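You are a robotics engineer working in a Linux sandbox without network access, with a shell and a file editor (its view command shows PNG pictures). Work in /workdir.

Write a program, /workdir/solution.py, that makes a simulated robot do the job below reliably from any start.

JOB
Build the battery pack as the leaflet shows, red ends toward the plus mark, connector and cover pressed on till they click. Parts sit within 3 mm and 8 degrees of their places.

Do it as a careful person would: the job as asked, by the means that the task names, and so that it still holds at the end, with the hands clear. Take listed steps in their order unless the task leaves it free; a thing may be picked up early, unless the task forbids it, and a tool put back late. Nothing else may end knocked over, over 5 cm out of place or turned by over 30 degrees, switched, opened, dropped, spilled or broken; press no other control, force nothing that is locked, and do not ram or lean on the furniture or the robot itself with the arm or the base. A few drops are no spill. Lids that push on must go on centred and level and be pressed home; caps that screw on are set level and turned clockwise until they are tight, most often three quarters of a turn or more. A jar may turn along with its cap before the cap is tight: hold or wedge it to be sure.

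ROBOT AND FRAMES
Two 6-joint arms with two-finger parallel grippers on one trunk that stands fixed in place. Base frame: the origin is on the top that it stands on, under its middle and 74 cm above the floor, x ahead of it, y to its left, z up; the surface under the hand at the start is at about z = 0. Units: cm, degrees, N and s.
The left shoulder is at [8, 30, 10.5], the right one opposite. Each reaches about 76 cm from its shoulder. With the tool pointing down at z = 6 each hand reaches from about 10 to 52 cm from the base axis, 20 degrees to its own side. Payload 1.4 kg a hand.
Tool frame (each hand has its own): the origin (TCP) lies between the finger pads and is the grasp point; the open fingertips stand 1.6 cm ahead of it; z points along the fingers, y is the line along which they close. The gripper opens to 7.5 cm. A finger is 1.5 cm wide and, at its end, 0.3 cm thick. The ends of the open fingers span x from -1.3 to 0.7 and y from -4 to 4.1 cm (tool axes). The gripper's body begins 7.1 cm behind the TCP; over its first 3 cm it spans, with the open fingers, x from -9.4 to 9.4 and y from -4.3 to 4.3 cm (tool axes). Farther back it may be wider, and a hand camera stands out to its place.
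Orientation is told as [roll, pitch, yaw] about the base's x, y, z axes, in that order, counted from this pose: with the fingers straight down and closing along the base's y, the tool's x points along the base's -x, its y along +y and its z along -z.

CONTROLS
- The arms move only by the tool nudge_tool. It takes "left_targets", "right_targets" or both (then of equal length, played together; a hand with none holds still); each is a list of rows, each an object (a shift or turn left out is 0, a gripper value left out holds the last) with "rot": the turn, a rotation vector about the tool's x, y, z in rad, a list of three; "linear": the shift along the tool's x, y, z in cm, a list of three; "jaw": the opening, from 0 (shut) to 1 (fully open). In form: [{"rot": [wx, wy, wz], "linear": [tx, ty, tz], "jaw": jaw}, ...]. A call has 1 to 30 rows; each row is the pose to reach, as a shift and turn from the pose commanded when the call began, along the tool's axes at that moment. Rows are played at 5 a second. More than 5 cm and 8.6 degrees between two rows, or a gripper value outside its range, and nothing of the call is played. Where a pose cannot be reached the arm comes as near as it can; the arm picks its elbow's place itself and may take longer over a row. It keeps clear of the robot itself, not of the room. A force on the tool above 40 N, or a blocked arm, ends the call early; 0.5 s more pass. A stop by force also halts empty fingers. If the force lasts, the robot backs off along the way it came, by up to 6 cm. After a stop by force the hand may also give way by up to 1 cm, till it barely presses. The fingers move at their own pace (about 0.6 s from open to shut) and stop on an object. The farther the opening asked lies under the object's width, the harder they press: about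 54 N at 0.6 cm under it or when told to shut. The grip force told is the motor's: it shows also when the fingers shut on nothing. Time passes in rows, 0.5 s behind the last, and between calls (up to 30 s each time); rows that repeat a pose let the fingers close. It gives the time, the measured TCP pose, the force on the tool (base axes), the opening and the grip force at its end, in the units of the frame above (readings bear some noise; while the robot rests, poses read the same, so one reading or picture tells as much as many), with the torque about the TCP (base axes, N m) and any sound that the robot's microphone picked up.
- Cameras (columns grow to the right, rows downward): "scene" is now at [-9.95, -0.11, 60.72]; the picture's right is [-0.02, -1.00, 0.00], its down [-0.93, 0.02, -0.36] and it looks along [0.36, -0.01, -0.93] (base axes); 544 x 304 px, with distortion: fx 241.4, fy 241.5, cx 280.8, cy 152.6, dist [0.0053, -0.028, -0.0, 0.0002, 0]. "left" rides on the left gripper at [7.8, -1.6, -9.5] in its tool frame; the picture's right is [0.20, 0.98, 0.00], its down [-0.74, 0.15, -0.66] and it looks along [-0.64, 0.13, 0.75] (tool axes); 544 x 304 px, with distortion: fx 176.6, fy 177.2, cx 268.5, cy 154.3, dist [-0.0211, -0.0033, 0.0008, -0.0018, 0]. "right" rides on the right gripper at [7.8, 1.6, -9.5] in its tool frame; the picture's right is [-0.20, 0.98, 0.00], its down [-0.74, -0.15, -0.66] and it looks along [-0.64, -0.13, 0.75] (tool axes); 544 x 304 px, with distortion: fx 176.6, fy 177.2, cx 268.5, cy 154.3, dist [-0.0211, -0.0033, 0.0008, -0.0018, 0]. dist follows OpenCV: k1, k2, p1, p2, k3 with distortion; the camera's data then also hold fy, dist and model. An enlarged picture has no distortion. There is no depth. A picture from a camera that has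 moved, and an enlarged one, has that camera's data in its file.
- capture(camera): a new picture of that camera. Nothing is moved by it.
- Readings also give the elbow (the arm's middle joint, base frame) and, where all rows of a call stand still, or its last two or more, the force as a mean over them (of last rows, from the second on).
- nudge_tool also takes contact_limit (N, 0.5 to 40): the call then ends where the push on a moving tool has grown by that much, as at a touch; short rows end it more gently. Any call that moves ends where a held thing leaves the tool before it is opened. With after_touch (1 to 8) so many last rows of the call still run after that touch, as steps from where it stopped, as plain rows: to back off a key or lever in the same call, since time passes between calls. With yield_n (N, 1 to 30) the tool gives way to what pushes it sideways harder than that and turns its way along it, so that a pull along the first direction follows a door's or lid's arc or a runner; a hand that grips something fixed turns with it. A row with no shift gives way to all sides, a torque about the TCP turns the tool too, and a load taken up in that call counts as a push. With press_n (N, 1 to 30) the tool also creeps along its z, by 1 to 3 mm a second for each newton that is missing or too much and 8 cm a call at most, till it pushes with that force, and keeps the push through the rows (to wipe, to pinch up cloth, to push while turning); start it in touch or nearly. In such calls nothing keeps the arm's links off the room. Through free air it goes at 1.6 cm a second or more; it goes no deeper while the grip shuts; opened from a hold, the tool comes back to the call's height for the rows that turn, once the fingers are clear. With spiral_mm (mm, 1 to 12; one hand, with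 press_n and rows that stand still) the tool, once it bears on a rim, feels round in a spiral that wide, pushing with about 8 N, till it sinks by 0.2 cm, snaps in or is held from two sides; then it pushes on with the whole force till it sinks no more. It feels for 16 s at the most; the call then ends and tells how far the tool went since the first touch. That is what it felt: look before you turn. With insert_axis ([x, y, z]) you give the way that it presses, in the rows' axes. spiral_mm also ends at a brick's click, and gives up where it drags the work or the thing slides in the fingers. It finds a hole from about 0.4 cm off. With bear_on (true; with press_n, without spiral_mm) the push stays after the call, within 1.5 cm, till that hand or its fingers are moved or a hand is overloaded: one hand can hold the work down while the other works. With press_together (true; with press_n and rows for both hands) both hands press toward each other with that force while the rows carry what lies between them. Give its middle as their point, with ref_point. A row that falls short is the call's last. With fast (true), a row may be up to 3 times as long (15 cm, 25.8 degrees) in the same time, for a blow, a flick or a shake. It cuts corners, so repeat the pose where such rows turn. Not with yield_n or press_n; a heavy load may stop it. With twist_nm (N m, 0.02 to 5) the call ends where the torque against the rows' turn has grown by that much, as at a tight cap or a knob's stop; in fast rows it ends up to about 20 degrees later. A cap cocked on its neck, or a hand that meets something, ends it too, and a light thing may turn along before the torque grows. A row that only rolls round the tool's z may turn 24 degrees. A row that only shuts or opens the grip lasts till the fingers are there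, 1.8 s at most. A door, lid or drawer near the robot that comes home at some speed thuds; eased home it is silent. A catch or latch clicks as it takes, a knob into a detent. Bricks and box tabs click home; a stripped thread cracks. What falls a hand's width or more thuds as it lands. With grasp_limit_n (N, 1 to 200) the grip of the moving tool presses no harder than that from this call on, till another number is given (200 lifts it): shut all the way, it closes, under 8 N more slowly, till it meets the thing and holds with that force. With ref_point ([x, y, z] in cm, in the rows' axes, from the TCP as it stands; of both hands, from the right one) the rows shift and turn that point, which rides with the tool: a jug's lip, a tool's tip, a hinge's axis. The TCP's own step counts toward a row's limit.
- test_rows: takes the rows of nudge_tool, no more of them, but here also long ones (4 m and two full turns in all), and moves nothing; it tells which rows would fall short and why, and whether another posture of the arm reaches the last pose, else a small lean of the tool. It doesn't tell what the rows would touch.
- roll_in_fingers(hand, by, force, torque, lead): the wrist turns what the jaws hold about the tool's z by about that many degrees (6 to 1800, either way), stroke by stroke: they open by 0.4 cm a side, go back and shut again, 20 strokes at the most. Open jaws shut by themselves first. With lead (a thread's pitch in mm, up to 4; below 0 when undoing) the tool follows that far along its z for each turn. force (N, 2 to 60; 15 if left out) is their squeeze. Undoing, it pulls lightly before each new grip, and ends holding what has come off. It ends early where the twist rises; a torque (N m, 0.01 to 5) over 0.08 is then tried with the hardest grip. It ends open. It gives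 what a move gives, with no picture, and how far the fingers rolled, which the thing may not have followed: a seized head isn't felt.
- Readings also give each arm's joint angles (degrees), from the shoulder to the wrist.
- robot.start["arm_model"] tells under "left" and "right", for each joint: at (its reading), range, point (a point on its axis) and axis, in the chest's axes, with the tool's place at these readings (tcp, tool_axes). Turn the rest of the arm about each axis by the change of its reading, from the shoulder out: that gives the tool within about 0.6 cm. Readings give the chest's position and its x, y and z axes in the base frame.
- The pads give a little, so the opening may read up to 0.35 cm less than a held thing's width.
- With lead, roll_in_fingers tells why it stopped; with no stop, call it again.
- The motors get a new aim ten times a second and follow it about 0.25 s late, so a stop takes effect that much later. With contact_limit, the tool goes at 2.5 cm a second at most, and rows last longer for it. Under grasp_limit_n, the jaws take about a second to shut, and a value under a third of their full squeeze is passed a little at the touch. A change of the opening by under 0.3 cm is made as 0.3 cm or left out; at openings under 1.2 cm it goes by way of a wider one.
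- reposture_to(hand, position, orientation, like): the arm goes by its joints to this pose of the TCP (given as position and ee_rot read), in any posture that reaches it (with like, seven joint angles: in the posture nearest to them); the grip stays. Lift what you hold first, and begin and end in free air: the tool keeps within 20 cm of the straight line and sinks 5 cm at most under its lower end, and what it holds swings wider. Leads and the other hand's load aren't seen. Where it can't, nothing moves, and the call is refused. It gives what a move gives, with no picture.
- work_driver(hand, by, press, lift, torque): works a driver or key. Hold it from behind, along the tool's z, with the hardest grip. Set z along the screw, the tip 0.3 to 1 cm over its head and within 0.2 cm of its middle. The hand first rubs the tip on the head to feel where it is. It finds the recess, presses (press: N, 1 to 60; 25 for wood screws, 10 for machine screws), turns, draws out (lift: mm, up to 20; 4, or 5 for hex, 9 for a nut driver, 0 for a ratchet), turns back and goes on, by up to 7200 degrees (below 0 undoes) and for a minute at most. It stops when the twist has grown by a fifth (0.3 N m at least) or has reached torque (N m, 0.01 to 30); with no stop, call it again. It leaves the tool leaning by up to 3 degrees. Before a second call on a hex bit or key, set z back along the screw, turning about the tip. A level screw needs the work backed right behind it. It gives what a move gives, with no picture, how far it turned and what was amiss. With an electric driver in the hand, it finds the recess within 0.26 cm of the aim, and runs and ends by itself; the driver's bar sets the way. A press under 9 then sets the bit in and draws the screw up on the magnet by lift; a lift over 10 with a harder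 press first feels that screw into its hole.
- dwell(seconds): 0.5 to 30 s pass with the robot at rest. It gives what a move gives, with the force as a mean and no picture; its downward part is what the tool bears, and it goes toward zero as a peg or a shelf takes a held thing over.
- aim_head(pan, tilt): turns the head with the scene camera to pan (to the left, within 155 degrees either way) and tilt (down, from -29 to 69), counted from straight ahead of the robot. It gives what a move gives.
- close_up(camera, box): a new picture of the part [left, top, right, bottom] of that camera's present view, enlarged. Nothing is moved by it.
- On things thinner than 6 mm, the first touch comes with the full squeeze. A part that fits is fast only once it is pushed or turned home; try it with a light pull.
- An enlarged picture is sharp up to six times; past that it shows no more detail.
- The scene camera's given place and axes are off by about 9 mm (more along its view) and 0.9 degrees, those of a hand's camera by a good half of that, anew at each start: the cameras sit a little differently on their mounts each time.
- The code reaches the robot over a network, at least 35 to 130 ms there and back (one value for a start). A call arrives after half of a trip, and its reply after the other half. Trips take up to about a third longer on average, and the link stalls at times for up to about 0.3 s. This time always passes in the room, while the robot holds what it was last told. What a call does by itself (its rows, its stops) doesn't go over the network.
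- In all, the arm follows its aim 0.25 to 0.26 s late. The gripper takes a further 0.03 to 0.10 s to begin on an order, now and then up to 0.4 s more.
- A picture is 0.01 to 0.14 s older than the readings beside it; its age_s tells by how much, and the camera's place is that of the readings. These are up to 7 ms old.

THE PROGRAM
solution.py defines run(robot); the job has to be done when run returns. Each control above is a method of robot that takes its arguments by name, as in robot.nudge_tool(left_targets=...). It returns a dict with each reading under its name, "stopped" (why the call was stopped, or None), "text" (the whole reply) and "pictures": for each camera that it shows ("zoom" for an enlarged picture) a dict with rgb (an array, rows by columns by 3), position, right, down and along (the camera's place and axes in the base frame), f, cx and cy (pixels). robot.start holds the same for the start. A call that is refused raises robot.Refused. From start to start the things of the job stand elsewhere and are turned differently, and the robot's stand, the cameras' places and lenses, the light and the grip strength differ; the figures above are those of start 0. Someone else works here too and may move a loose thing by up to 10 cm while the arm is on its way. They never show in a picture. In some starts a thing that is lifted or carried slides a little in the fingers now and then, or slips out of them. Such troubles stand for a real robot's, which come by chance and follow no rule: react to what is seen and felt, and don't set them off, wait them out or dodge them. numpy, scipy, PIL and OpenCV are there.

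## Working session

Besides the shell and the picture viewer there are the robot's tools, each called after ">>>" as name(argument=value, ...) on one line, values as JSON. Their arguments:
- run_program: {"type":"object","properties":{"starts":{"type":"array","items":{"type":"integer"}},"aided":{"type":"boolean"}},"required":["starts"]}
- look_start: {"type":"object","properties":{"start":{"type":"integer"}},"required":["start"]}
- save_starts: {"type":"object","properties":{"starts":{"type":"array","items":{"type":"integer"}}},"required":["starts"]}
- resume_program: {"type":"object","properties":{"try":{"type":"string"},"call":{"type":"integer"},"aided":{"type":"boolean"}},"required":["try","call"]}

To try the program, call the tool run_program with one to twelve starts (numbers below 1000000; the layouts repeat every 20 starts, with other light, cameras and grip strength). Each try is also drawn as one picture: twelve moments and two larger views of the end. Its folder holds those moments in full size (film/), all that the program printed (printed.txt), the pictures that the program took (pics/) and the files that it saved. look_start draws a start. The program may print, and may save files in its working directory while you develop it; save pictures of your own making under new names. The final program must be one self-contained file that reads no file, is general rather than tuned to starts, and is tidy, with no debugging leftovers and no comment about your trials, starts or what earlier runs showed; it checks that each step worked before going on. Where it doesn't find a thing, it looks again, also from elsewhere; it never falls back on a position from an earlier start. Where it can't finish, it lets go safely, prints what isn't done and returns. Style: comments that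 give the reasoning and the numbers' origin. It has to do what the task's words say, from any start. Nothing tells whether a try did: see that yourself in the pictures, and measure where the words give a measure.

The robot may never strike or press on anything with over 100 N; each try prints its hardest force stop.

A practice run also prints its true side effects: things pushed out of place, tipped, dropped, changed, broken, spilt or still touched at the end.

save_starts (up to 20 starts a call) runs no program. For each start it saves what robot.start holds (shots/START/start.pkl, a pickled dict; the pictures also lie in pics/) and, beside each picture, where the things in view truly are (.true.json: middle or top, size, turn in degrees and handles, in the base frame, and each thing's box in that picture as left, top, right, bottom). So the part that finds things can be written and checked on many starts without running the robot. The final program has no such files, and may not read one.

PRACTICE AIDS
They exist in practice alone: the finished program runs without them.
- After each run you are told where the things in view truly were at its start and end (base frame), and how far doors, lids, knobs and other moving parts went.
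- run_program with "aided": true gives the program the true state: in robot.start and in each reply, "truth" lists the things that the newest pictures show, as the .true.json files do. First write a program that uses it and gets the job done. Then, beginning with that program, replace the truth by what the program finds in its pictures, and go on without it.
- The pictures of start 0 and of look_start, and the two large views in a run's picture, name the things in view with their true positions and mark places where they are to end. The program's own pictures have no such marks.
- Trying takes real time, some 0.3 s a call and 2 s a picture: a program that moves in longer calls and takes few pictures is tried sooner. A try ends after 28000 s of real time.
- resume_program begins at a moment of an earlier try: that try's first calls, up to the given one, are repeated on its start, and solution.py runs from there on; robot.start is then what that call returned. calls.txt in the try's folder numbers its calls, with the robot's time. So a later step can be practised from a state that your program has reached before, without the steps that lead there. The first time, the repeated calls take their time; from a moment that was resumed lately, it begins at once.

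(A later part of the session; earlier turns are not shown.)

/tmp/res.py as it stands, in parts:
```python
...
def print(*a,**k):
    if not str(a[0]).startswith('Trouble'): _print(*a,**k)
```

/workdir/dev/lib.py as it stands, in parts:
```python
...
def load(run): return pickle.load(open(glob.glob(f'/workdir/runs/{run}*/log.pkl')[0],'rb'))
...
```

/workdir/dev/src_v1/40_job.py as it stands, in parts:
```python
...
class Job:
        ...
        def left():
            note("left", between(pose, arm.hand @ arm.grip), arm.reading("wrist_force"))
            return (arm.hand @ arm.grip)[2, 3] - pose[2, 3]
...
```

```bash
cd /workdir && sed -n 40,75p runs/060_start6180/notes.txt | cut -c1-200; python3 dev/leftroc.py 40 | head -60; python3 - <<'E'
import pickle
S=pickle.load(open('/tmp/left.pkl','rb'))
for x in S['board']:
    if '6180' in x[0]: print(x[0],x[1],x[2].round(2),x[3],x[4])
E
```

```text
[62]    identify board [(0.35, -27.4, -17.1)]
[62]    sighted [0.63, 0.63] [ 0.12 -0.64  0.   -0.03  0.01  0.  ]
[66]    last board q0.60 n207 [-0.02  0.04  0.   -0.09  0.03  0.09]
[67]    ! nudge_tool left hand out of reach, approached as far as the arm can: row 8 (row 8: the arm would meet the robot's body; short by 0.5 cm and 0.0 degrees)
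[69]    sound inf
[75]    gap 0 -> 0.38 53.6
[76]    load q0.54 [ 0.03  0.11  0.   -0.02 -0.01  0.49] 
[77] place left board t=154
[79]    fit95 fitted jig q0.69 n963 [ 0.07 -0.15 -0.05 -0.13  0.01  0.05  0.01]
[79]    load q0.44 [ 0.05  0.    0.   -0.    0.   -0.01] 
[79]    miss [0.13 0.09 1.91]
[82]    fit99 fitted jig q0.71 n940 [-0.01  0.02 -0.05  0.01  0.14  0.1   0.01]
[82]    load q0.35 [-0.02  0.    0.   -0.   -0.    0.01] 
[82]    miss [0.06 0.   0.05]
[86] left [-0.01  0.24  0.44  0.03 -0.38  0.3 ] 0 0
[88]    fit103 fitted jig q0.75 n922 [-0.01 -0.02  0.11 -0.06 -0.11 -0.02  0.01]
[88]    load q0.37 [ 0.36  0.    0.   -0.01  0.    0.01] 
[88]    miss [0.14 0.03 0.49]
[98] left [ 0.21  0.06  0.41 -0.44 -0.61  0.45] 0 0
[100]    fit107 fitted jig q0.74 n930 [-0.06 -0.04 -0.03  0.02  0.05 -0.07  0.01]
[100]    load q0.34 [ 0.01  0.    0.   -0.    0.   -0.01] 
[100]    miss [0.16 0.04 0.29]
[106] left [ 0.16  0.09  0.46 -0.36 -0.85  0.16] -0.14 0
[108]    fit111 fitted jig q0.71 n952 [-0.07 -0.06  0.01  0.05 -0.02 -0.17  0.01]
[108]    load q0.37 [ 0.01  0.    0.   -0.    0.   -0.01] 
[108]    miss [0.03 0.29 0.21]
[116] left [ 0.1  -0.17  0.44 -0.48 -0.44  0.11] 0.14 0
[118]    fit115 fitted jig q0.74 n949 [ 0.06  0.02 -0.03 -0.1   0.03  0.06  0.01]
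[118]    load q0.53 [ 0.05 -0.1   0.   -0.01 -0.    0.32] FREE
[118]    miss [0.32 0.2  0.29]
[128] left [ 0.37  0.08  0.4  -0.22 -0.54  0.39] 0 0.16
[130]    fit119 fitted jig q0.70 n955 [ 0.03  0.06  0.    0.02 -0.07  0.09  0.01]
[130]    load q0.34 [-0.31 -0.   -0.   -0.    0.   -0.01] 
[130]    miss [0.35 0.38 0.33]
[140] left [-0.   -0.03  0.43 -0.34 -0.86  0.09] 0 -0.16
[142]    fit123 fitted jig q0.72 n952 [-0.03 -0.05 -0.01  0.03  0.04 -0.05  0.01]
board 226
   true 0.0 35 left z [-0.04 -0.02  0.04  0.08  0.1 ] |x| [0.03 0.09 0.15] |y| [0.04 0.16 0.22]
   true 0.1 99 left z [-0.04 -0.01  0.1   0.17  0.24] |x| [0.03 0.11 0.13] |y| [0.06 0.18 0.26]
   true 0.2 14 left z [0.01 0.04 0.15 0.24 0.36] |x| [0.02 0.08 0.12] |y| [0.06 0.13 0.19]
   true 0.3 5 left z [0.02 0.04 0.14 0.2  0.21] |x| [0.02 0.05 0.05] |y| [0.04 0.08 0.09]
   true 0.4 3 left z [0.1  0.11 0.18 0.42 0.45] |x| [0.07 0.1  0.1 ] |y| [0.05 0.1  0.1 ]
   true 0.5 1 left z [0.26 0.26 0.26 0.26 0.26] |x| [0.02 0.02 0.02] |y| [0.04 0.04 0.04]
   true 0.6 1 left z [0.64 0.64 0.64 0.64 0.64] |x| [0.02 0.02 0.02] |y| [0.01 0.01 0.01]
   true 0.8 14 left z [0.61 0.71 0.82 0.92 0.93] |x| [0.06 0.11 0.11] |y| [0.15 0.45 0.46]
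   true 0.9 24 left z [0.45 0.81 0.91 0.99 1.  ] |x| [0.09 0.2  0.2 ] |y| [0.2  0.37 0.38]
   true 1.0 22 left z [0.35 0.38 0.96 1.09 1.11] |x| [0.16 0.31 0.42] |y| [0.18 0.34 0.35]
   true 1.1 8 left z [0.4  0.4  0.44 1.05 1.1 ] |x| [0.22 0.36 0.37] |y| [0.08 0.22 0.25]
plate 740
   true -0.7 1 left z [-0.26 -0.26 -0.26 -0.26 -0.26] |x| [0.1 0.1 0.1] |y| [0.06 0.06 0.06]
   true 0.0 408 left z [-0.21 -0.07  0.02  0.1   0.19] |x| [0.06 0.15 0.22] |y| [0.07 0.17 0.71]
   true 0.1 187 left z [-0.22 -0.05  0.05  0.2   0.25] |x| [0.04 0.13 0.26] |y| [0.04 0.14 0.22]
   true 0.2 5 left z [0.07 0.07 0.09 0.21 0.22] |x| [0.03 0.06 0.06] |y| [0.05 0.11 0.12]
   true 0.3 1 left z [0.23 0.23 0.23 0.23 0.23] |x| [0.12 0.12 0.12] |y| [0.12 0.12 0.12]
   true 0.6 5 left z [-0.06  0.09  0.7   0.73  0.73] |x| [0.27 0.33 0.33] |y| [0.07 0.11 0.11]
   true 0.7 26 left z [0.   0.69 0.74 0.79 0.8 ] |x| [0.24 0.37 0.39] |y| [0.05 0.12 0.18]
   true 0.8 34 left z [0.63 0.66 0.74 0.84 0.85] |x| [0.12 0.25 0.27] |y| [0.04 0.13 0.17]
   true 0.9 54 left z [0.26 0.74 0.9  1.02 1.09] |x| [0.26 0.41 0.53] |y| [0.12 0.47 0.66]
   true 1.0 19 left z [0.77 0.79 0.94 1.14 1.14] |x| [0.28 0.45 0.5 ] |y| [0.17 0.45 0.49]
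cell 906
   true 0.0 80 left z [0.15 0.2  0.36 0.55 0.73] |x| [0.04 0.13 0.3 ] |y| [0.06 0.13 0.19]
   true 0.1 3 left z [-0.15 -0.12  0.12  0.13  0.13] |x| [0.08 0.1  0.1 ] |y| [0.09 0.15 0.16]
   true 0.2 20 left z [0.12 0.13 0.23 0.33 0.43] |x| [0.02 0.1  0.18] |y| [0.05 0.16 0.25]
   true 0.3 181 left z [0.07 0.16 0.27 0.34 0.42] |x| [0.04 0.12 0.23] |y| [0.06 0.15 0.21]
   true 0.4 264 left z [0.17 0.24 0.34 0.41 0.46] |x| [0.05 0.15 0.21] |y| [0.05 0.15 0.27]
   true 0.5 211 left z [0.23 0.3  0.41 0.52 0.61] |x| [0.05 0.15 0.27] |y| [0.05 0.12 0.21]
   true 0.6 88 left z [0.36 0.4  0.5  0.59 0.63] |x| [0.05 0.15 0.33] |y| [0.04 0.12 0.15]
   true 0.7 39 left z [0.45 0.48 0.57 0.63 0.69] |x| [0.08 0.16 0.18] |y| [0.04 0.1  0.13]
   true 0.8 10 left z [0.37 0.48 0.65 0.7  0.72] |x| [0.08 0.15 0.16] |y| [0.05 0.12 0.13]
   true 0.9 3 left z [0.12 0.16 0.54 0.62 0.63] |x| [0.08 0.1  0.1 ] |y| [0.06 0.14 0.15]
   true 1.0 1 left z [0.27 0.27 0.27 0.27 0.27] |x| [0.01 0.01 0.01] |y| [0.03 0.03 0.03]
   true 1.6 1 left z [1.82 1.82 1.82 1.82 1.82] |x| [0.13 0.13 0.13] |y| [0.22 0.22 0.22]
   true 1.7 1 left z [1.72 1.72 1.72 1.72 1.72] |x| [0.2 0.2 0.2] |y| [0.31 0.31 0.31]
   true 1.8 3 left z [1.02 1.08 1.58 1.73 1.75] |x| [0.12 0.16 0.17] |y| [0.32 0.37 0.38]
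   true 1.9 1 left z [1.74 1.74 1.74 1.74 1.74] |x| [0. 0. 0.] |y| [0.13 0.13 0.13]
connector 195
   true 0.1 131 left z [-0.02  0.06  0.14  0.3   0.4 ] |x| [0.06 0.16 0.23] |y| [0.06 0.15 0.21]
   true 0.2 18 left z [0.08 0.09 0.16 0.23 0.28] |x| [0.04 0.15 0.16] |y| [0.04 0.15 0.18]
   true 0.4 1 left z [0.52 0.52 0.52 0.52 0.52] |x| [0.06 0.06 0.06] |y| [0.03 0.03 0.03]
   true 0.5 43 left z [0.38 0.41 0.51 0.72 0.73] |x| [0.13 0.33 0.46] |y| [0.06 0.17 0.37]
   true 0.6 2 left z [0.76 0.76 0.76 0.77 0.77] |x| [0.06 0.07 0.07] |y| [0.13 0.14 0.14]
cover 151
   true 0.0 1 left z [0.05 0.05 0.05 0.05 0.05] |x| [0.1 0.1 0.1] |y| [0.13 0.13 0.13]
   true 0.1 105 left z [-0.02  0.09  0.2   0.29  0.43] |x| [0.04 0.11 0.14] |y| [0.05 0.15 0.19]
   true 0.2 38 left z [0.05 0.15 0.24 0.37 0.51] |x| [0.03 0.09 0.11] |y| [0.07 0.17 0.18]
   true 0.3 1 left z [0.39 0.39 0.39 0.39 0.39] |x| [0.05 0.05 0.05] |y| [0.11 0.11 0.11]
   true 0.4 4 left z [0.44 0.46 0.58 0.63 0.63] |x| [0.08 0.15 0.15] |y| [0.08 0.09 0.09]
   true 0.5 1 left z [0.15 0.15 0.15 0.15 0.15] |x| [0.16 0.16 0.16] |y| [0.17 0.17 0.17]
   true 0.9 1 left z [0.97 0.97 0.97 0.97 0.97] |x| [0.04 0.04 0.04] |y| [0.01 0.01 0.01]
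060_start6180 86 [-0.01  0.24  0.44  0.03 -0.38  0.3 ] 1.0 1
060_start6180 98 [ 0.21  0.06  0.41 -0.44 -0.61  0.45] 1.1 1
060_start6180 106 [ 0.16  0.09  0.46 -0.36 -0.85  0.16] 1.1 1
060_start6180 116 [ 0.1  -0.17  0.44 -0.48 -0.44  0.11] 1.1 1
060_start6180 128 [ 0.37  0.08  0.4  -0.22 -0.54  0.39] 1.1 1
060_start6180 140 [-0.   -0.03  0.43 -0.34 -0.86  0.09] 1.1 1
060_start6180 152 [ 0.19  0.32  0.39 -0.16 -0.61  0.28] 1.0 1
060_start6180 166 [ 0.13 -0.35  0.42 -0.29 -0.69 -0.2 ] 1.0 1
060_start6180 172 [ 0.27  0.21  0.35  0.04 -0.58  0.1 ] 1.0 1
060_start6180 186 [ 0.04  0.04  0.38 -0.01 -0.68  0.54] 1.0 1
060_start6180 194 [ 0.12  0.21  0.45 -0.35 -0.73  0.2 ] 1.0 1
060_start6180 203 [ 0.33 -0.15  0.41 -0.47 -0.52  0.2 ] 1.1 1
060_start6180 261 [ 0.17  0.14  0.97  0.12 -1.14 -0.21] 0.9 1
060_start6180 270 [-0.03 -0.03  1.06 -0.86 -0.42  0.17] 1.0 0
060_start6180 278 [-0.09  0.17  0.99  0.13 -0.56 -0.24] 0.9 1
060_start6180 287 [-0.13 -0.22  0.97 -0.1  -0.53 -0.1 ] 0.9 1
060_start6180 299 [ 0.31  0.01  1.06 -0.78 -0.92  0.07] 1.0 1
060_start6180 313 [-0.09  0.14  0.99 -0.04 -0.94  0.52] 0.9 1
060_start6180 320 [-0.09  0.28  0.92 -0.46 -0.46 -0.34] 0.9 0
060_start6180 330 [-0.08 -0.25  0.93  0.42 -1.2   0.05] 0.8 2
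060_start6180 338 [ 0.28  0.21  1.   -0.62 -0.8   0.06] 1.0 1
060_start6180 347 [-0.09 -0.21  0.9  -0.1  -1.2   0.04] 0.9 1
060_start6180 359 [-0.25  0.25  1.1  -0.58 -1.34 -0.01] 1.1 2
060_start6180 374 [ 0.2   0.01  1.04 -0.07 -0.98  0.2 ] 1.0 1
060_start6180 423 [-0.05  0.16  0.05  0.44 -0.03 -0.21] 0.0 0
```

```bash
cd /workdir && python3 - <<'E'
import pickle,re,numpy as np
np.set_printoptions(precision=2,suppress=True,linewidth=200)
c=pickle.load(open('runs/060_start6180/calls.pkl','rb'))
for i in (76,86,98,106,116,128,140,152,166,172,186,194,203,261,270,278,287,299,313,320,330,338,347,359,374,423):
    r=c[i-1][2]
    T=[t for t in r['truth'] if t['name'] in('protection board',) or 'jig' in t['name'] or 'case' in t['name']]
    _,hand,grip=r['est'][0]; p=(hand@grip)[:3,3]-r['base']
    print(i,[(t['name'][:8],t['centre'],t.get('turn'),t['tilt']) for t in T if 'board' in t['name']],p, grip[:3,3],r['est'][0][0])
print(T)
E
grep -v "fit[0-9]* fitted\|  miss\|  load q" runs/060_start6180/notes.txt | sed -n 40,90p | cut -c1-200
```

```text
76 [('protecti', [0.8, -16.3, 0.9], None, 0)] [  0.53 -16.94   0.9 ] [-0.24 -0.    1.91] board
86 [('protecti', [30.6, 0.6, 3.1], None, 1)] [30.26  0.43  2.54] [-0.3   0.11  1.92] board
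98 [('protecti', [30.8, 0.8, 3.2], None, 1)] [30.48  0.24  2.52] [-0.64  0.11  2.02] board
106 [('protecti', [30.7, 0.8, 3.2], None, 1)] [30.43  0.27  2.56] [-0.65  0.12  2.02] board
116 [('protecti', [30.6, 0.5, 3.2], None, 1)] [30.37  0.01  2.55] [-0.66  0.12  2.02] board
128 [('protecti', [31.0, 0.7, 3.2], None, 1)] [30.64  0.26  2.5 ] [-0.71  0.02  2.04] board
140 [('protecti', [30.7, 0.5, 3.2], None, 1)] [30.27  0.16  2.53] [-0.41  0.02  1.95] board
152 [('protecti', [30.8, 0.6, 3.1], None, 1)] [30.46  0.5   2.49] [-0.3   0.01  1.93] board
166 [('protecti', [30.8, 0.1, 3.1], None, 1)] [30.4  -0.17  2.52] [-0.47  0.01  1.98] board
172 [('protecti', [31.1, 0.8, 3.1], None, 1)] [30.54  0.39  2.45] [-0.45  0.01  1.97] board
186 [('protecti', [30.6, 0.4, 3.1], None, 1)] [30.32  0.22  2.48] [-0.45  0.01  1.97] board
194 [('protecti', [30.8, 0.5, 3.1], None, 1)] [30.39  0.39  2.55] [-0.26  0.02  1.91] board
203 [('protecti', [31.1, 0.5, 3.2], None, 1)] [30.6   0.03  2.51] [-0.51  0.01  1.98] board
261 [('protecti', [30.7, 1.6, 3.0], None, 1)] [30.44  0.32  3.07] [-4.7   0.03  1.83] board
270 [('protecti', [30.7, 1.7, 3.1], None, 0)] [30.24  0.15  3.16] [-4.7   0.03  1.83] board
278 [('protecti', [30.7, 1.9, 3.0], None, 1)] [30.18  0.35  3.09] [-4.7   0.03  1.83] board
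287 [('protecti', [30.7, 1.5, 3.0], None, 1)] [30.14 -0.04  3.07] [-4.7   0.03  1.83] board
299 [('protecti', [30.9, 1.7, 3.1], None, 1)] [30.58  0.19  3.16] [-4.71  0.03  1.83] board
313 [('protecti', [30.5, 0.7, 3.0], None, 1)] [30.18  0.32  3.09] [-3.7   0.03  1.83] board
320 [('protecti', [30.7, 1.2, 3.0], None, 0)] [30.18  0.46  3.02] [-3.93  0.03  1.83] board
330 [('protecti', [30.6, 0.4, 2.9], None, 2)] [30.19 -0.07  3.03] [-3.72  0.03  1.83] board
338 [('protecti', [30.9, 0.4, 3.1], None, 1)] [30.56  0.39  3.1 ] [-3.33  0.03  1.83] board
347 [('protecti', [30.5, -0.3, 3.0], None, 1)] [30.18 -0.03  3.  ] [-3.04  0.03  1.83] board
359 [('protecti', [30.5, 0.3, 3.2], None, 2)] [30.02  0.43  3.2 ] [-3.02  0.03  1.83] board
374 [('protecti', [31.0, 0.0, 3.1], None, 1)] [30.48  0.19  3.14] [-3.02  0.02  1.83] board
423 [('protecti', [30.7, 0.1, 2.1], None, 0)] [30.22  0.34  2.15] [-2.65 -0.02  2.22] board
[{'name': 'protection board', 'centre': [30.7, 0.1, 2.1], 'size': [12.0, 0.5, 1.8], 'yaw': 90.0, 'tilt': 0, 'foot_top_z': [1.2, 3.1]}]
[116] left [ 0.1  -0.17  0.44 -0.48 -0.44  0.11] 0.14 0
[128] left [ 0.37  0.08  0.4  -0.22 -0.54  0.39] 0 0.16
[140] left [-0.   -0.03  0.43 -0.34 -0.86  0.09] 0 -0.16
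[152] left [ 0.19  0.32  0.39 -0.16 -0.61  0.28] -0.28 0
[166] left [ 0.13 -0.35  0.42 -0.29 -0.69 -0.2 ] 0.28 0
[172] left [ 0.27  0.21  0.35  0.04 -0.58  0.1 ] -0.14 0.16
[186] left [ 0.04  0.04  0.38 -0.01 -0.68  0.54] 0.14 -0.16
[194] left [ 0.12  0.21  0.45 -0.35 -0.73  0.2 ] -0.14 -0.16
[203] left [ 0.33 -0.15  0.41 -0.47 -0.52  0.2 ] 0.14 0.16
[204] TROUBLE the board doesn't go into its seat
[205] set_down left t=274
[210]    gap 2.81 -> 2.78 0.0
[224]    identify cover [(0.87, 10.0, 11.2), (0.09, 18.1, 3.0), (0.06, 17.0, 8.4)]
[224]    identify cell [(0.49, -12.4, 13.1), (0.49, -12.4, 17.7), (0.54, -12.4, 8.5), (0.33, -12.4, 3.9), (0.46, -12.8, -2.9), (0.48, -12.5, 22.3), (0.12, -13.1, 15.3)]
[224]    identify board [(0.21, 5.9, 25.9)]
[224]    identify connector [(0.82, 7.7, -4.7)]
[224]    identify blue plate [(0.43, -12.3, -17.0)]
[224]    identify white plate [(0.71, -12.2, -22.1), (0.52, -12.3, -6.6), (0.06, 9.2, -3.6), (0.12, 11.3, -1.7), (0.11, -9.1, 33.1), (0.1, 9.1, -1.9), (0.04, 10.9, -4.6), (0.03, 12.5, -1.2), (0.17, -8
[224]    identify red plate [(0.54, -12.3, -11.8)]
[224] survey base [-27.87  -0.18  -0.  ] 3 2 [('cover', 10.0, 11.2), ('cell', -12.4, 8.5), ('cell', -12.4, 13.1), ('cell', -12.4, 17.7), ('cell', -12.5, 22.3), ('cell', -12.8, -2.9), ('cell', -12.4, 3
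[224] comb t=307
[231]    identify board []
[237]    identify board [(0.39, 6.2, 25.7)]
[237] plan left board [ 6.18 25.72  0.9 ] grasp [4.8  0.   1.78] [ 0.  0. -1.] seat [2.4 0.  2.1]
[237] pick left board t=328
[239]    identify board []
[239]    sighted [0.55] [ 0.68 -0.08 -0.   -0.01 -0.1  -0.49]
[243]    last board q0.52 n84 [ 0.05  0.31  0.   -0.    0.01  1.1 ]
[245]    sound -0.19
[248]    gap 0 -> 0.38 54.3
[250] place left board t=341
[261] left [ 0.17  0.14  0.97  0.12 -1.14 -0.21] 0 0
[270] left [-0.03 -0.03  1.06 -0.86 -0.42  0.17] 0 0
[278] left [-0.09  0.17  0.99  0.13 -0.56 -0.24] -0.14 0
[287] left [-0.13 -0.22  0.97 -0.1  -0.53 -0.1 ] 0.14 0
[299] left [ 0.31  0.01  1.06 -0.78 -0.92  0.07] 0 0.16
[313] left [-0.09  0.14  0.99 -0.04 -0.94  0.52] 0 -0.16
[320] left [-0.09  0.28  0.92 -0.46 -0.46 -0.34] -0.28 0
[330] left [-0.08 -0.25  0.93  0.42 -1.2   0.05] 0.28 0
[338] left [ 0.28  0.21  1.   -0.62 -0.8   0.06] -0.14 0.16
[347] left [-0.09 -0.21  0.9  -0.1  -1.2   0.04] 0.14 -0.16
[359] left [-0.25  0.25  1.1  -0.58 -1.34 -0.01] -0.14 -0.16
[374] left [ 0.2   0.01  1.04 -0.07 -0.98  0.2 ] 0.14 0.16
[375] TROUBLE the board doesn't go into its seat
[376] set_down left t=477
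[381]    gap 2.71 -> 2.69 0.1
[396]    identify cover [(0.86, 9.9, 11.2), (0.07, 17.7, 7.6)]
[396]    identify cell [(0.5, -12.4, 13.2), (0.5, -12.4, 17.7), (0.53, -12.4, 8.5), (0.35, -12.4, 3.9), (0.45, -12.8, -2.9), (0.44, -12.5, 22.3), (0.13, -13.1, 15.4)]
[396]    identify board [(0.38, -24.1, 13.9)]
[396]    identify connector [(0.82, 7.7, -4.7)]
[396]    identify blue plate [(0.43, -12.3, -17.0)]
```

```bash
cd /workdir && python3 - <<'E'
import pickle,re,numpy as np
np.set_printoptions(precision=2,suppress=True,linewidth=200)
c=pickle.load(open('runs/060_start6160/calls.pkl','rb'))
for i in (56,57,58,59,60):
    n,k,r=c[i-1]
    print(i,n,{kk:(len(v) if isinstance(v,list) else v) for kk,v in k.items()},r.get('right_position'),r.get('right_ee_rot'),r.get('right_wrist_force'),r.get('right_joint angles'),r.get('left_position'),r['stopped'])
print(c[57][2].get('text','')[:1500])
E
grep -h "  ! " runs/05[0-9]*/notes.txt runs/060*/notes.txt | sed 's/^\[[0-9]*\] *//; s/row [0-9]*/row N/g; s/[0-9.]* cm/X cm/g; s/[0-9.]* degrees/X deg/; s/[0-9.]* N\b/X N/g' | cut -c1-170 | sort | uniq -c | sort -rn | head -20
```

```text
56 reposture_to {'hand': 'right', 'position': 3, 'orientation': 3, 'like': 7} [29.06, 0.32, 3.03] [-0.9, -0.2, 89.9] [0.1, -0.2, -0.2] [56.7, 34.0, 0.0, 82.0, 63.4, 90.7, -33.2] [16.21, 51.9, 12.02] None
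57 nudge_tool {'right_targets': 4} [29.03, 0.24, 6.2] [-0.7, 0.1, 90.0] [0.9, -0.7, -0.8] [56.7, 33.0, 0.0, 76.4, 70.4, 90.7, -33.3] [16.21, 51.9, 12.02] None
58 nudge_tool {'right_targets': 23} [5.57, -7.93, 9.3] [-2.1, -5.6, 81.4] [0.0, -0.3, -1.3] [91.4, -6.0, 0.0, 116.9, 64.0, 93.0, 10.0] [16.23, 51.9, 12.01] stopped in row 18 (right hand): the arm was blocked (arm near the robot's body); the commanded pose is now the measured one
59 reposture_to {'hand': 'right', 'position': 3, 'orientation': 3, 'like': 7} [5.56, -7.93, 9.3] [-2.1, -5.6, 81.4] [-0.6, -0.6, 0.2] [91.5, -6.0, 0.0, 116.9, 64.0, 93.1, 10.0] [16.22, 51.9, 12.01] None
60 nudge_tool {'left_targets': 1} [5.56, -7.92, 9.3] [-2.1, -5.6, 81.4] [0.3, 1.0, -0.3] [91.5, -6.1, 0.0, 116.9, 64.0, 93.1, 10.0] [16.22, 51.9, 12.01] None
clock: 101.6
left_position: [16.23, 51.9, 12.01]
left_ee_rot: [0.1, -0.2, 64.6]
left_wrist_force: [1.3, 0.1, -0.1]
left_wrist_torque: [-0.02, -0.03, -0.02]
left_finger_gap: 0.0
left_grasp_force: 41.1
left_joint angles: [-64.8, 2.8, 0.0, 102.8, 74.2, 90.1, -0.3]
left_elbow: [7.39, 32.99, 36.91]
right_position: [5.57, -7.93, 9.3]
right_ee_rot: [-2.1, -5.6, 81.4]
right_wrist_force: [0.0, -0.3, -1.3]
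right_wrist_torque: [0.02, 0.0, 0.04]
right_finger_gap: 7.18
right_grasp_force: 0.1
right_joint angles: [91.4, -6.0, 0.0, 116.9, 64.0, 93.0, 10.0]
right_elbow: [6.0, -30.82, 36.78]
right joints allow a turn about the tool's z of: [110.0, 0.0]
chest position: [-0.01, -0.0, 10.5]
chest axes: [[1.0, 0.0, 0.0], [0.0, 1.0, 0.0], [0.0, 0.0, 1.0]]
head pan, tilt: [-0.1, 60.0]
stops so far: 1
stopped in row 18 (right hand): the arm was blocked (arm near the robot's body); the commanded pose is now the measured one
    314 ! nudge_tool stops so far: 1, the hardest at X N
    232 ! nudge_tool heard: snap
     30 ! reposture_to stops so far: 1, the hardest at X N
     15 ! nudge_tool left hand out of reach, approached as far as the arm can: rowX N (rowX N: the arm would meet the robot's body; short by X cm and X deg)
     11 ! nudge_tool right hand out of reach, approached as far as the arm can: rowX N (rowX N: the arm would meet the robot's body; short by X cm and X deg)
      3 ! nudge_tool right hand out of reach, approached as far as the arm can: rowX N (rowX N: the arm can't take that pose from this posture; short by X cm and X deg)
      2 ! nudge_tool stopped in rowX N (right hand): the held thing left the tool; the commanded pose is now the measured one
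      2 ! nudge_tool stopped in rowX N (right hand): the arm was blocked (arm near the robot's body); the commanded pose is now the measured one
      2 ! nudge_tool heard: snap | stops so far: 1, the hardest at X N
      1 ! nudge_tool the right upper arm leant on something, up to X N
      1 ! nudge_tool the left forearm leant on something, up to X N
      1 ! nudge_tool stops so far: 1, the hardest at X N | stopped in rowX N (right hand): the force on the tool passed its limit at X N (the readings are from after the stop); t
      1 ! aim_head stops so far: 1, the hardest at X N
```

```bash
cd /workdir && cat dev/src/10_shapes.py
```

```text
# ------------------------------------------------------------------------------ shapes

# Colours of upward faces as the cameras show them, with the table counted as 1, 1, 1.
TABLE, WHITE, STEEL = (1, 1, 1), (1.15, 1.2, 1.3), (1, 1, 1.05)
BLACK, DARK, PINK = (.33, .34, .38), (.2, .2, .22), (1.08, .84, 1.01)
JIG_BLUE, BLUE, RED = (.2, .6, 1), (.35, .5, 1.04), (1.02, .32, .31)
TEAL, GREEN, YELLOW, OCHRE = (.32, .85, .85), (.33, .58, .44), (1.15, .88, .25), (.6, .45, .13)


class Solid:
    """A convex piece of one colour, its edges rounded by radius.

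    A print lies flat on another piece and hides nothing; a plain piece shows its outline only.
    """

    def __init__(self, corners, colour, radius=0., is_print=False, plain=False):
        corners = np.array(corners, float)
        self.corners, self.colour = corners, np.array(colour, float)
        self.radius, self.is_print, self.plain = radius, is_print, plain or is_print
        hull = ConvexHull(corners)
        _, first, face = np.unique(np.round(hull.equations, 4) + 0., axis=0,
                                   return_index=True, return_inverse=True)
        self.planes, face = hull.equations[first], face.ravel()
        self.triangles, self.normals = corners[hull.simplices], hull.equations[:, :3]
        self.edges = []         # both ends and the normals of both faces
        for i, (triangle, neighbours) in enumerate(zip(hull.simplices, hull.neighbors)):
            for k, j in enumerate(neighbours):
                if face[i] < face[j]:
                    self.edges.append([*corners[np.delete(triangle, k)],
                                       self.planes[face[i], :3], self.planes[face[j], :3]])


def box(x, y, z, colour, **options):
    return Solid(list(itertools.product(x, y, z)), colour, **options)


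def centred(size, colour, **options):
    return box(*[(-s / 2, s / 2) for s in size], colour, **options)


def prism(axis, span, middle, radius, colour, sides=24, **options):
    """A cylinder along one axis; middle holds its other two coordinates."""
    ring = [(middle[0] + radius * np.cos(a), middle[1] + radius * np.sin(a))
            for a in np.linspace(0, 2 * np.pi, sides, endpoint=False)]
    return Solid([np.insert(p, axis, s) for p in ring for s in span], colour, **options)


def rod(a, b, radius):
    """A rough cylinder between two points."""
    along = unit(np.subtract(b, a))
    across = unit(np.cross(along, (.6, .7, .4)))
    ring = radius * Rotation.from_rotvec(np.arange(8)[:, None] * np.pi / 4 * along).apply(across)
    return Solid(np.vstack([a + ring, b + ring]), BLACK)


class Shape:
    """A rigid thing made of solids."""

    def __init__(self, solids):
        self.solids, self.bulk = solids, [s for s in solids if not s.is_print]
        corners = np.vstack([s.corners for s in self.bulk])
        self.low, self.high = corners.min(0), corners.max(0)
        self.size = self.high - self.low
        self.box = np.array(list(itertools.product(*zip(self.low, self.high))))
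        most = max(len(s.planes) for s in self.bulk)
        self.planes = np.array([np.resize(s.planes, (most, 4)) for s in self.bulk], np.float32)
        self.colours = np.array([s.colour for s in self.bulk])
        ordered = self.bulk + [s for s in solids if s.is_print]
        self.edges = np.array([e for s in ordered for e in s.edges])
        self.owner = np.array([i for i, s in enumerate(ordered) for _ in s.edges])
        self.edge_colour = np.array([s.colour for s in ordered])[self.owner]
        self.edge_radius = np.array([s.radius for s in ordered])[self.owner]
        self.edge_plain = np.array([s.plain for s in ordered])[self.owner]
        self.edge_print = self.owner >= len(self.bulk)

    def posed(self, pose):
        return Shape([Solid(carry(pose, s.corners), s.colour, s.radius, s.is_print, s.plain)
                      for s in self.solids])

    def skin(self):
        """Points spread evenly over the outside: places, normals, colours, area of each."""
        triangles = np.vstack([s.triangles for s in self.solids])
        normals = np.vstack([s.normals for s in self.solids])
        colours = np.array([s.colour for s in self.solids for _ in s.triangles])
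        sides = triangles[:, 1:] - triangles[:, :1]
        areas = np.cumsum(norm(np.cross(sides[:, 0], sides[:, 1]), axis=1)) / 2
        count = 900
        face = np.searchsorted(areas, (np.arange(count) + .5) / count * areas[-1])
        share = np.arange(count)[:, None] * (.7549, .5698) % 1         # an even sequence
        share = np.where(share.sum(1, keepdims=True) > 1, 1 - share, share)
        points = triangles[face, 0] + np.einsum("nk,nki->ni", share, sides[face])
        lifted = np.c_[points + .002 * normals[face], np.ones(count)]
        bare = np.all([(lifted @ s.planes.T).max(1) > 0 for s in self.solids], 0)
        return points[bare], normals[face][bare], colours[face][bare], areas[-1] / count

    def clearance(self, pose, points, far=3.):
        """How far points lie outside the shape; from `far` on, outside its box."""
        local = carry(inv(pose), points)
        room = np.maximum(self.low - local, local - self.high).max(-1)
        near = room < far
        inside = local[near].astype(np.float32)
        room[near] = np.min([(inside @ s[:, :3].T + s[:, 3]).max(1) for s in self.planes], 0)
        return room

    def cast(self, pose, eye, rays, skip=None):
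        """Distance, colour and normal where rays meet the shape; skip names a solid for each ray."""
        depth, (colour, normal) = np.full(len(rays), np.inf), np.zeros((2, len(rays), 3))
        eye, rays = carry(inv(pose), eye), rays @ pose[:3, :3] + 1e-9
        ends = (np.array([self.low, self.high])[:, None] - eye) / rays
        near = np.flatnonzero(np.maximum(ends.min(0).max(1), 0) <= ends.max(0).min(1))
        if not len(near):
            return depth, colour, normal
        solids, faces, _ = self.planes.shape
        flat = self.planes.transpose(1, 0, 2).reshape(-1, 4)
        slope = (flat[:, :3] @ rays[near].T.astype(np.float32)).reshape(faces, solids, -1)
        slope[slope == 0] = 1e-9
        meet = -(flat @ np.append(eye, 1).astype(np.float32)).reshape(faces, solids, 1) / slope
        entries = np.where(slope < 0, meet, -np.inf)
        enter, leave = entries.max(0), np.where(slope > 0, meet, np.inf).min(0)
        enter[(enter > leave) | (enter < 0)] = np.inf
        index = np.arange(len(near))
        if skip is not None:
            own = skip[near] < solids
            enter[skip[near][own], index[own]] = np.inf
        solid = enter.argmin(0)
        normal[near] = self.planes[solid, entries[:, solid, index].argmax(0), :3] @ pose[:3, :3].T
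        depth[near], colour[near] = enter[solid, index], self.colours[solid]
        return depth, colour, normal


def lit(colour, normal, rays=None, ground=None):
    """The light comes from above: upright faces show about half as bright. Seen at a
    grazing angle a face mirrors the shaded ground behind it (Schlick's rule)."""
    colour = colour * (.5 + .5 * np.clip(normal[:, 2:], -.3, 1))
    if ground is None:
        return colour
    mirrored = (1 - np.abs(np.sum(normal * rays, 1, keepdims=True))) ** 5
    return colour + mirrored * (.8 * ground - colour)


# The jig and the case, measured from enlarged pictures taken all round them.
JIG_TOP, FLOOR, RIM = 1.02, 1.2, 2.1
RIB_X, CHANNEL_PITCH, PLATE_PITCH = -.372, 2.2, 7.1
BOARD_X, SOCKET_Y, SOCKET_RIM = 2.4, -12.35, 1.7


def rib(x, y, top=RIM, lead=(1, 1, 1, 1)):
    """A wall of the case, with a lead-in of 0.09 x 0.14 on its -x, +x, -y, +y sides."""
    x, y, cut = sorted(x), sorted(y), .09 * np.array(lead)
    crest = (x[0] + cut[0], x[1] - cut[1]), (y[0] + cut[2], y[1] - cut[3]), (top,)
    return Solid([*itertools.product(x, y, (FLOOR, top - .14)), *itertools.product(*crest)], BLACK)


def jig_shape():
    ink = (JIG_TOP, JIG_TOP + .003)
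    solids = [box((-5.08, 4.35), (-14.49, 14.49), (0, JIG_TOP), JIG_BLUE, radius=.25, plain=True),
              box((-4.77, -3.37), (-11.453, -9.853), ink, RED, is_print=True),
              box((-3.946, -3.546), (10.257, 11.091), ink, WHITE, is_print=True),
              box((-2.95, 2.95), (-13.25, 11.2), (JIG_TOP, FLOOR), BLACK),
              box((1.975, 2.105), (-10.9, 10.9), (FLOOR, 1.88), BLACK)]
    solids += [prism(2, ink, (x, y), .304, STEEL, sides=16, is_print=True)
               for x in (-4.518, 3.785) for y in (-13.92, 13.92)]
    for x in RIB_X + CHANNEL_PITCH * np.arange(-1, 2):
        for y in PLATE_PITCH * np.arange(-1, 2):
            solids.append(rib((x - .154, x + .154), (y - 3.312, y + 3.312)))
    for s in (-1, 1):
        inward = (s > 0, s < 0)
        solids += [rib((2.7 * s, 2.95 * s), (-11.2, 11.2), lead=inward + (0, 0)),
                   rib((-2.7, 2.7), (10.9 * s, 11.2 * s), lead=(0, 0) + inward),
                   rib((2.105, 2.7), (6.06 * s, 6.675 * s), lead=(0, 0) + inward)]
        for t in (-1, 1):
            solids += [rib((1.2 * s, 1.8 * s), SOCKET_Y + t * np.array([.636, .848]),
                           SOCKET_RIM, (0, 0, t > 0, t < 0)),
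                       rib((1.835 * s, 2.047 * s), SOCKET_Y + t * np.array([.3, .6]),
                           SOCKET_RIM, inward + (0, 0))]
    return Shape(solids)


# Every part has its origin in its middle, x along its length and z up as it is built in;
# the fingers close along its y. The red end of a cell and of the cover is at +x.

def board_shape():
    chips = [box((x - w / 2, x + w / 2), (-.225, .225), (-h / 2, h / 2), DARK, radius=.02)
             for x, w, h in ((0, 1.2, 1), (2.4, .7, .6), (-2.4, .7, .6), (4.5, .9, .5), (-4.5, .9, .5))]
    return Shape([centred((12, .2, 1.8), GREEN, radius=.03), *chips])


def plate_shape(colour):
    return Shape([centred((4.5, .34, 1.8), colour, radius=.04),
                  centred((3.4, .39, .7), STEEL, plain=True)])


def cell_shape():
    return Shape([prism(0, (-3.2, 2.1), (0, 0), .91, TEAL),
                  prism(0, (2.1, 3.145), (0, 0), .91, RED),
                  prism(0, (3.145, 3.25), (0, 0), .38, STEEL, plain=True),
                  prism(0, (-3.22, -3.2), (0, 0), .65, STEEL, plain=True)])


def connector_shape():
    slots = [box((x - .046, x + .046), (-.44, .44), (.8, .805), OCHRE, is_print=True)
             for x in .45 * np.arange(-3, 4)]
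    return Shape([centred((3.6, 1.2, 1.6), YELLOW, radius=.1, plain=True), *slots])


def cover_shape():
    return Shape([centred((22.4, 5.89, 1.2), BLACK, radius=.04, plain=True),
                  box((-8, 4.03), (-2.005, 2.005), (.6, .605), WHITE, is_print=True),
                  box((8.02, 10.03), (-2.51, 2.51), (.6, .605), RED, is_print=True)])


JIG = jig_shape()
CASE = Shape([solid for solid in JIG.solids if tuple(solid.colour) == BLACK])
BED = Shape([solid for solid in JIG.solids if solid not in CASE.solids])
TABLE_TOP = Shape([box((-200, 200), (-200, 200), (-1, 0), TABLE)]), HERE


# The hand in its tool frame, measured from its own camera's pictures at several openings.
TIP, TIP_X = 1.6, (-.85, .25)
TIP_MIDDLE = np.array([np.mean(TIP_X), 0, TIP])


def finger_section(side, gap, height, inner, outer):
    """Corners of a finger at a height over its tip; the far edge leans back by 41 degrees."""
    return [(x, side * (gap / 2 + y + .03 * height), TIP - height)
            for x in (TIP_X[0] - .87 * height, TIP_X[1] + .01 * height) for y in (inner, outer)]


@functools.lru_cache(64)
def fingers_shape(gap):
    solids = []
    for side in (-1, 1):
        for start, end, radius in (((.08, 0, .15), (6.6, 0, .15), 0),               # pad
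                                   ((0, .1, .31), (6.6, .1, 1.23), .07),            # blade
                                   ((2.76, .12, .7), (6.6, .12, 2.15), .07)):       # root
            solids.append(Solid(finger_section(side, gap, *start) + finger_section(side, gap, *end),
                                BLACK, radius=radius, plain=True))
    return Shape(solids)


def hand_points(gap):
    """Points on the fingers' outside, and on the gripper's body, camera and wrist."""
    fingers = [np.linspace(*finger_section(side, gap, height, 0, thick)[1::2], 5)
               for side in (-1, 1) for height, thick in ((0, .31), (.6, .41), (1.2, .52), (2, .65),
                                                         (2.76, .78), (4.5, 1.4), (6.6, 2.15))]
    ring = turn(np.arange(0, 360, 30)[:, None] * Z)[:, :3, 0]
    body = [ring * radius + (-4.4, 0, z) for radius, z in ((5, -7.1), (5.5, -12), (7, -17), (5, -24))]
    body.append(list(itertools.product((-9.4, .6, 6.5, 9.4), (-3.5, 0, 3.5), (-7.6, -11))))
    return np.vstack(fingers), np.vstack(body)


# The head's mast and the arms' feet, in the base frame. The robot keeps its hands off the
# feet's flat plates, too, as if they were as high as the first joint.
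POSTS = Shape([prism(2, (0, 1.5), (0, 0), 5.7, BLACK, 12), rod((0, 0, 0), (-4, 0, 30), 3.6),
               *[rod((6, y, 0), (6, y, 14), 5.5) for y in (-30, 30)]])
ROBOT = Shape([*POSTS.solids,
               *[box((2.3, 9.7), (y - 10.2, y + 10.2), (0, 6.4), BLACK) for y in (-30, 30)]])
```

```bash
cd /workdir && grep -l "leant on" runs/*/notes.txt; grep -h -B4 -A2 "leant on" runs/05[0-9]*/notes.txt runs/060*/notes.txt | cut -c1-220; grep "was blocked\|passed its limit" runs/05[0-9]*/notes.txt runs/060*/notes.txt runs/04[89]*/notes.txt| cut -c1-200; grep "out of reach" runs/05[2-9]*/notes.txt runs/060*/notes.txt | cut -c1-40,100-220
```

```text
runs/050_start1020/notes.txt
runs/052_start3000/notes.txt
[217]    sighted [0.0] [-0.39  0.9   0.   -0.   -0.    0.17]
[222]    identify white plate [(0.35, 18.8, 32.3), (0.38, 17.3, 30.0), (0.13, 9.3, 43.4), (0.22, 8.3, 44.6), (0.05, 14.6, 28.7)]
[222] plan left white plate [17.34 29.98  0.9 ] grasp [-0.3   0.    1.78] [ 0.  0. -1.] seat [-0.36 -3.55  2.1 ]
[222] pick left white plate t=429
[223]    ! nudge_tool the left forearm leant on something, up to 7 N
[224]    identify white plate []
[224]    sighted [0.1] [ 0.97  0.19  0.   -0.01  0.    0.45]
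--
[68]    sound 0.09
[72]    gap 0 -> 0.38 53.9
[73]    load q0.65 [ 0.    0.01 -0.   -0.01  0.01  0.13] 
[74] place right board t=188
[75]    ! nudge_tool the right upper arm leant on something, up to 11 N
[77]    fit91 fitted jig q0.83 n1040 [-0.04  0.22 -0.02 -0.01  0.18 -0.06  0.  ]
[77]    load q0.53 [-0.17  0.01 -0.    0.02 -0.01 -0.08] 
runs/051_start2000/notes.txt:[154]    ! nudge_tool stops so far: 1, the hardest at 40 N | stopped in row 1 (right hand): the force on the tool passed its limit at 40 N (the readings are from after the
runs/057_start5110/notes.txt:[211]    ! nudge_tool stopped in row 19 (right hand): the arm was blocked (arm near the robot's body); the commanded pose is now the measured one
runs/060_start6160/notes.txt:[58]    ! nudge_tool stopped in row 18 (right hand): the arm was blocked (arm near the robot's body); the commanded pose is now the measured one
runs/052_start2000/notes.txt:[60]    ! n arm can: row 7 (row 7: the arm would meet the robot's body; short by 0.7 cm and 1.0 degrees)
runs/052_start2000/notes.txt:[85]    ! narm can: row 8 (row 8: the arm would meet the robot's body; short by 0.5 cm and 0.0 degrees)
runs/052_start2000/notes.txt:[103]    ! e arm can: row 17 (row 17: the arm would meet the robot's body; short by 0.8 cm and 1.0 degrees)
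runs/052_start2000/notes.txt:[137]    !  arm can: row 8 (row 8: the arm would meet the robot's body; short by 0.4 cm and 0.0 degrees)
runs/053_start4000/notes.txt:[66]    ! narm can: row 7 (row 7: the arm would meet the robot's body; short by 0.5 cm and 0.0 degrees)
runs/053_start4000/notes.txt:[70]    ! narm can: row 1 (row 1: the arm would meet the robot's body; short by 0.7 cm and 1.0 degrees)
runs/053_start4040/notes.txt:[59]    ! n arm can: row 6 (row 6: the arm would meet the robot's body; short by 1.1 cm and 2.0 degrees)
runs/053_start4040/notes.txt:[85]    ! narm can: row 7 (row 7: the arm would meet the robot's body; short by 0.4 cm and 0.0 degrees)
runs/053_start4040/notes.txt:[89]    ! narm can: row 1 (row 1: the arm would meet the robot's body; short by 1.2 cm and 2.0 degrees)
runs/055_start5000/notes.txt:[497] TROUB
runs/055_start5000/notes.txt:[498] TROUB
runs/055_start5000/notes.txt:[499] TROUB
runs/055_start5000/notes.txt:[500] TROUB
runs/055_start5000/notes.txt:[501] TROUB
runs/055_start5000/notes.txt:[502] TROUB
runs/055_start5000/notes.txt:[503] TROUB
runs/055_start5000/notes.txt:[504] TROUB
runs/055_start5000/notes.txt:[505] TROUB
runs/055_start5000/notes.txt:[506] TROUB
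runs/055_start5000/notes.txt:[507] TROUB
runs/055_start5000/notes.txt:[508] TROUB
runs/055_start5000/notes.txt:[509] TROUB
runs/055_start5000/notes.txt:[510] TROUB
runs/055_start5000/notes.txt:[511] TROUB
runs/055_start5000/notes.txt:[512] TROUB
runs/055_start5000/notes.txt:[513] TROUB
runs/055_start5000/notes.txt:[514] TROUB
runs/055_start5000/notes.txt:[515] TROUB
runs/057_start5110/notes.txt:[215]    ! e arm can: row 1 (row 1: the arm would meet the robot's body; short by 0.3 cm and 3.0 degrees)
runs/057_start5110/notes.txt:[218]    ! e arm can: row 8 (row 8: the arm would meet the robot's body; short by 0.4 cm and 5.0 degrees)
runs/058_start6000/notes.txt:[1243]    !e arm can: row 4 (row 4: the arm would meet the robot's body; short by 1.7 cm and 4.0 degrees)
runs/058_start6000/notes.txt:[1247]    !e arm can: row 1 (row 1: the arm would meet the robot's body; short by 1.6 cm and 4.0 degrees)
runs/059_start6040/notes.txt:[59]    ! n arm can: row 6 (row 6: the arm would meet the robot's body; short by 1.6 cm and 2.0 degrees)
runs/059_start6040/notes.txt:[88]    ! narm can: row 7 (row 7: the arm would meet the robot's body; short by 0.6 cm and 0.0 degrees)
runs/059_start6040/notes.txt:[106]    ! e arm can: row 17 (row 17: the arm would meet the robot's body; short by 1.7 cm and 3.0 degrees)
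runs/059_start6040/notes.txt:[129]    !  arm can: row 7 (row 7: the arm would meet the robot's body; short by 0.5 cm and 0.0 degrees)
runs/059_start6040/notes.txt:[133]    !  arm can: row 1 (row 1: the arm would meet the robot's body; short by 2.7 cm and 3.0 degrees)
runs/059_start6040/notes.txt:[137]    !  arm can: row 1 (row 1: the arm would meet the robot's body; short by 3.3 cm and 4.0 degrees)
runs/059_start6040/notes.txt:[140]    !  arm can: row 1 (row 1: the arm would meet the robot's body; short by 4.0 cm and 5.0 degrees)
runs/060_start6180/notes.txt:[67]    ! narm can: row 8 (row 8: the arm would meet the robot's body; short by 0.5 cm and 0.0 degrees)
```

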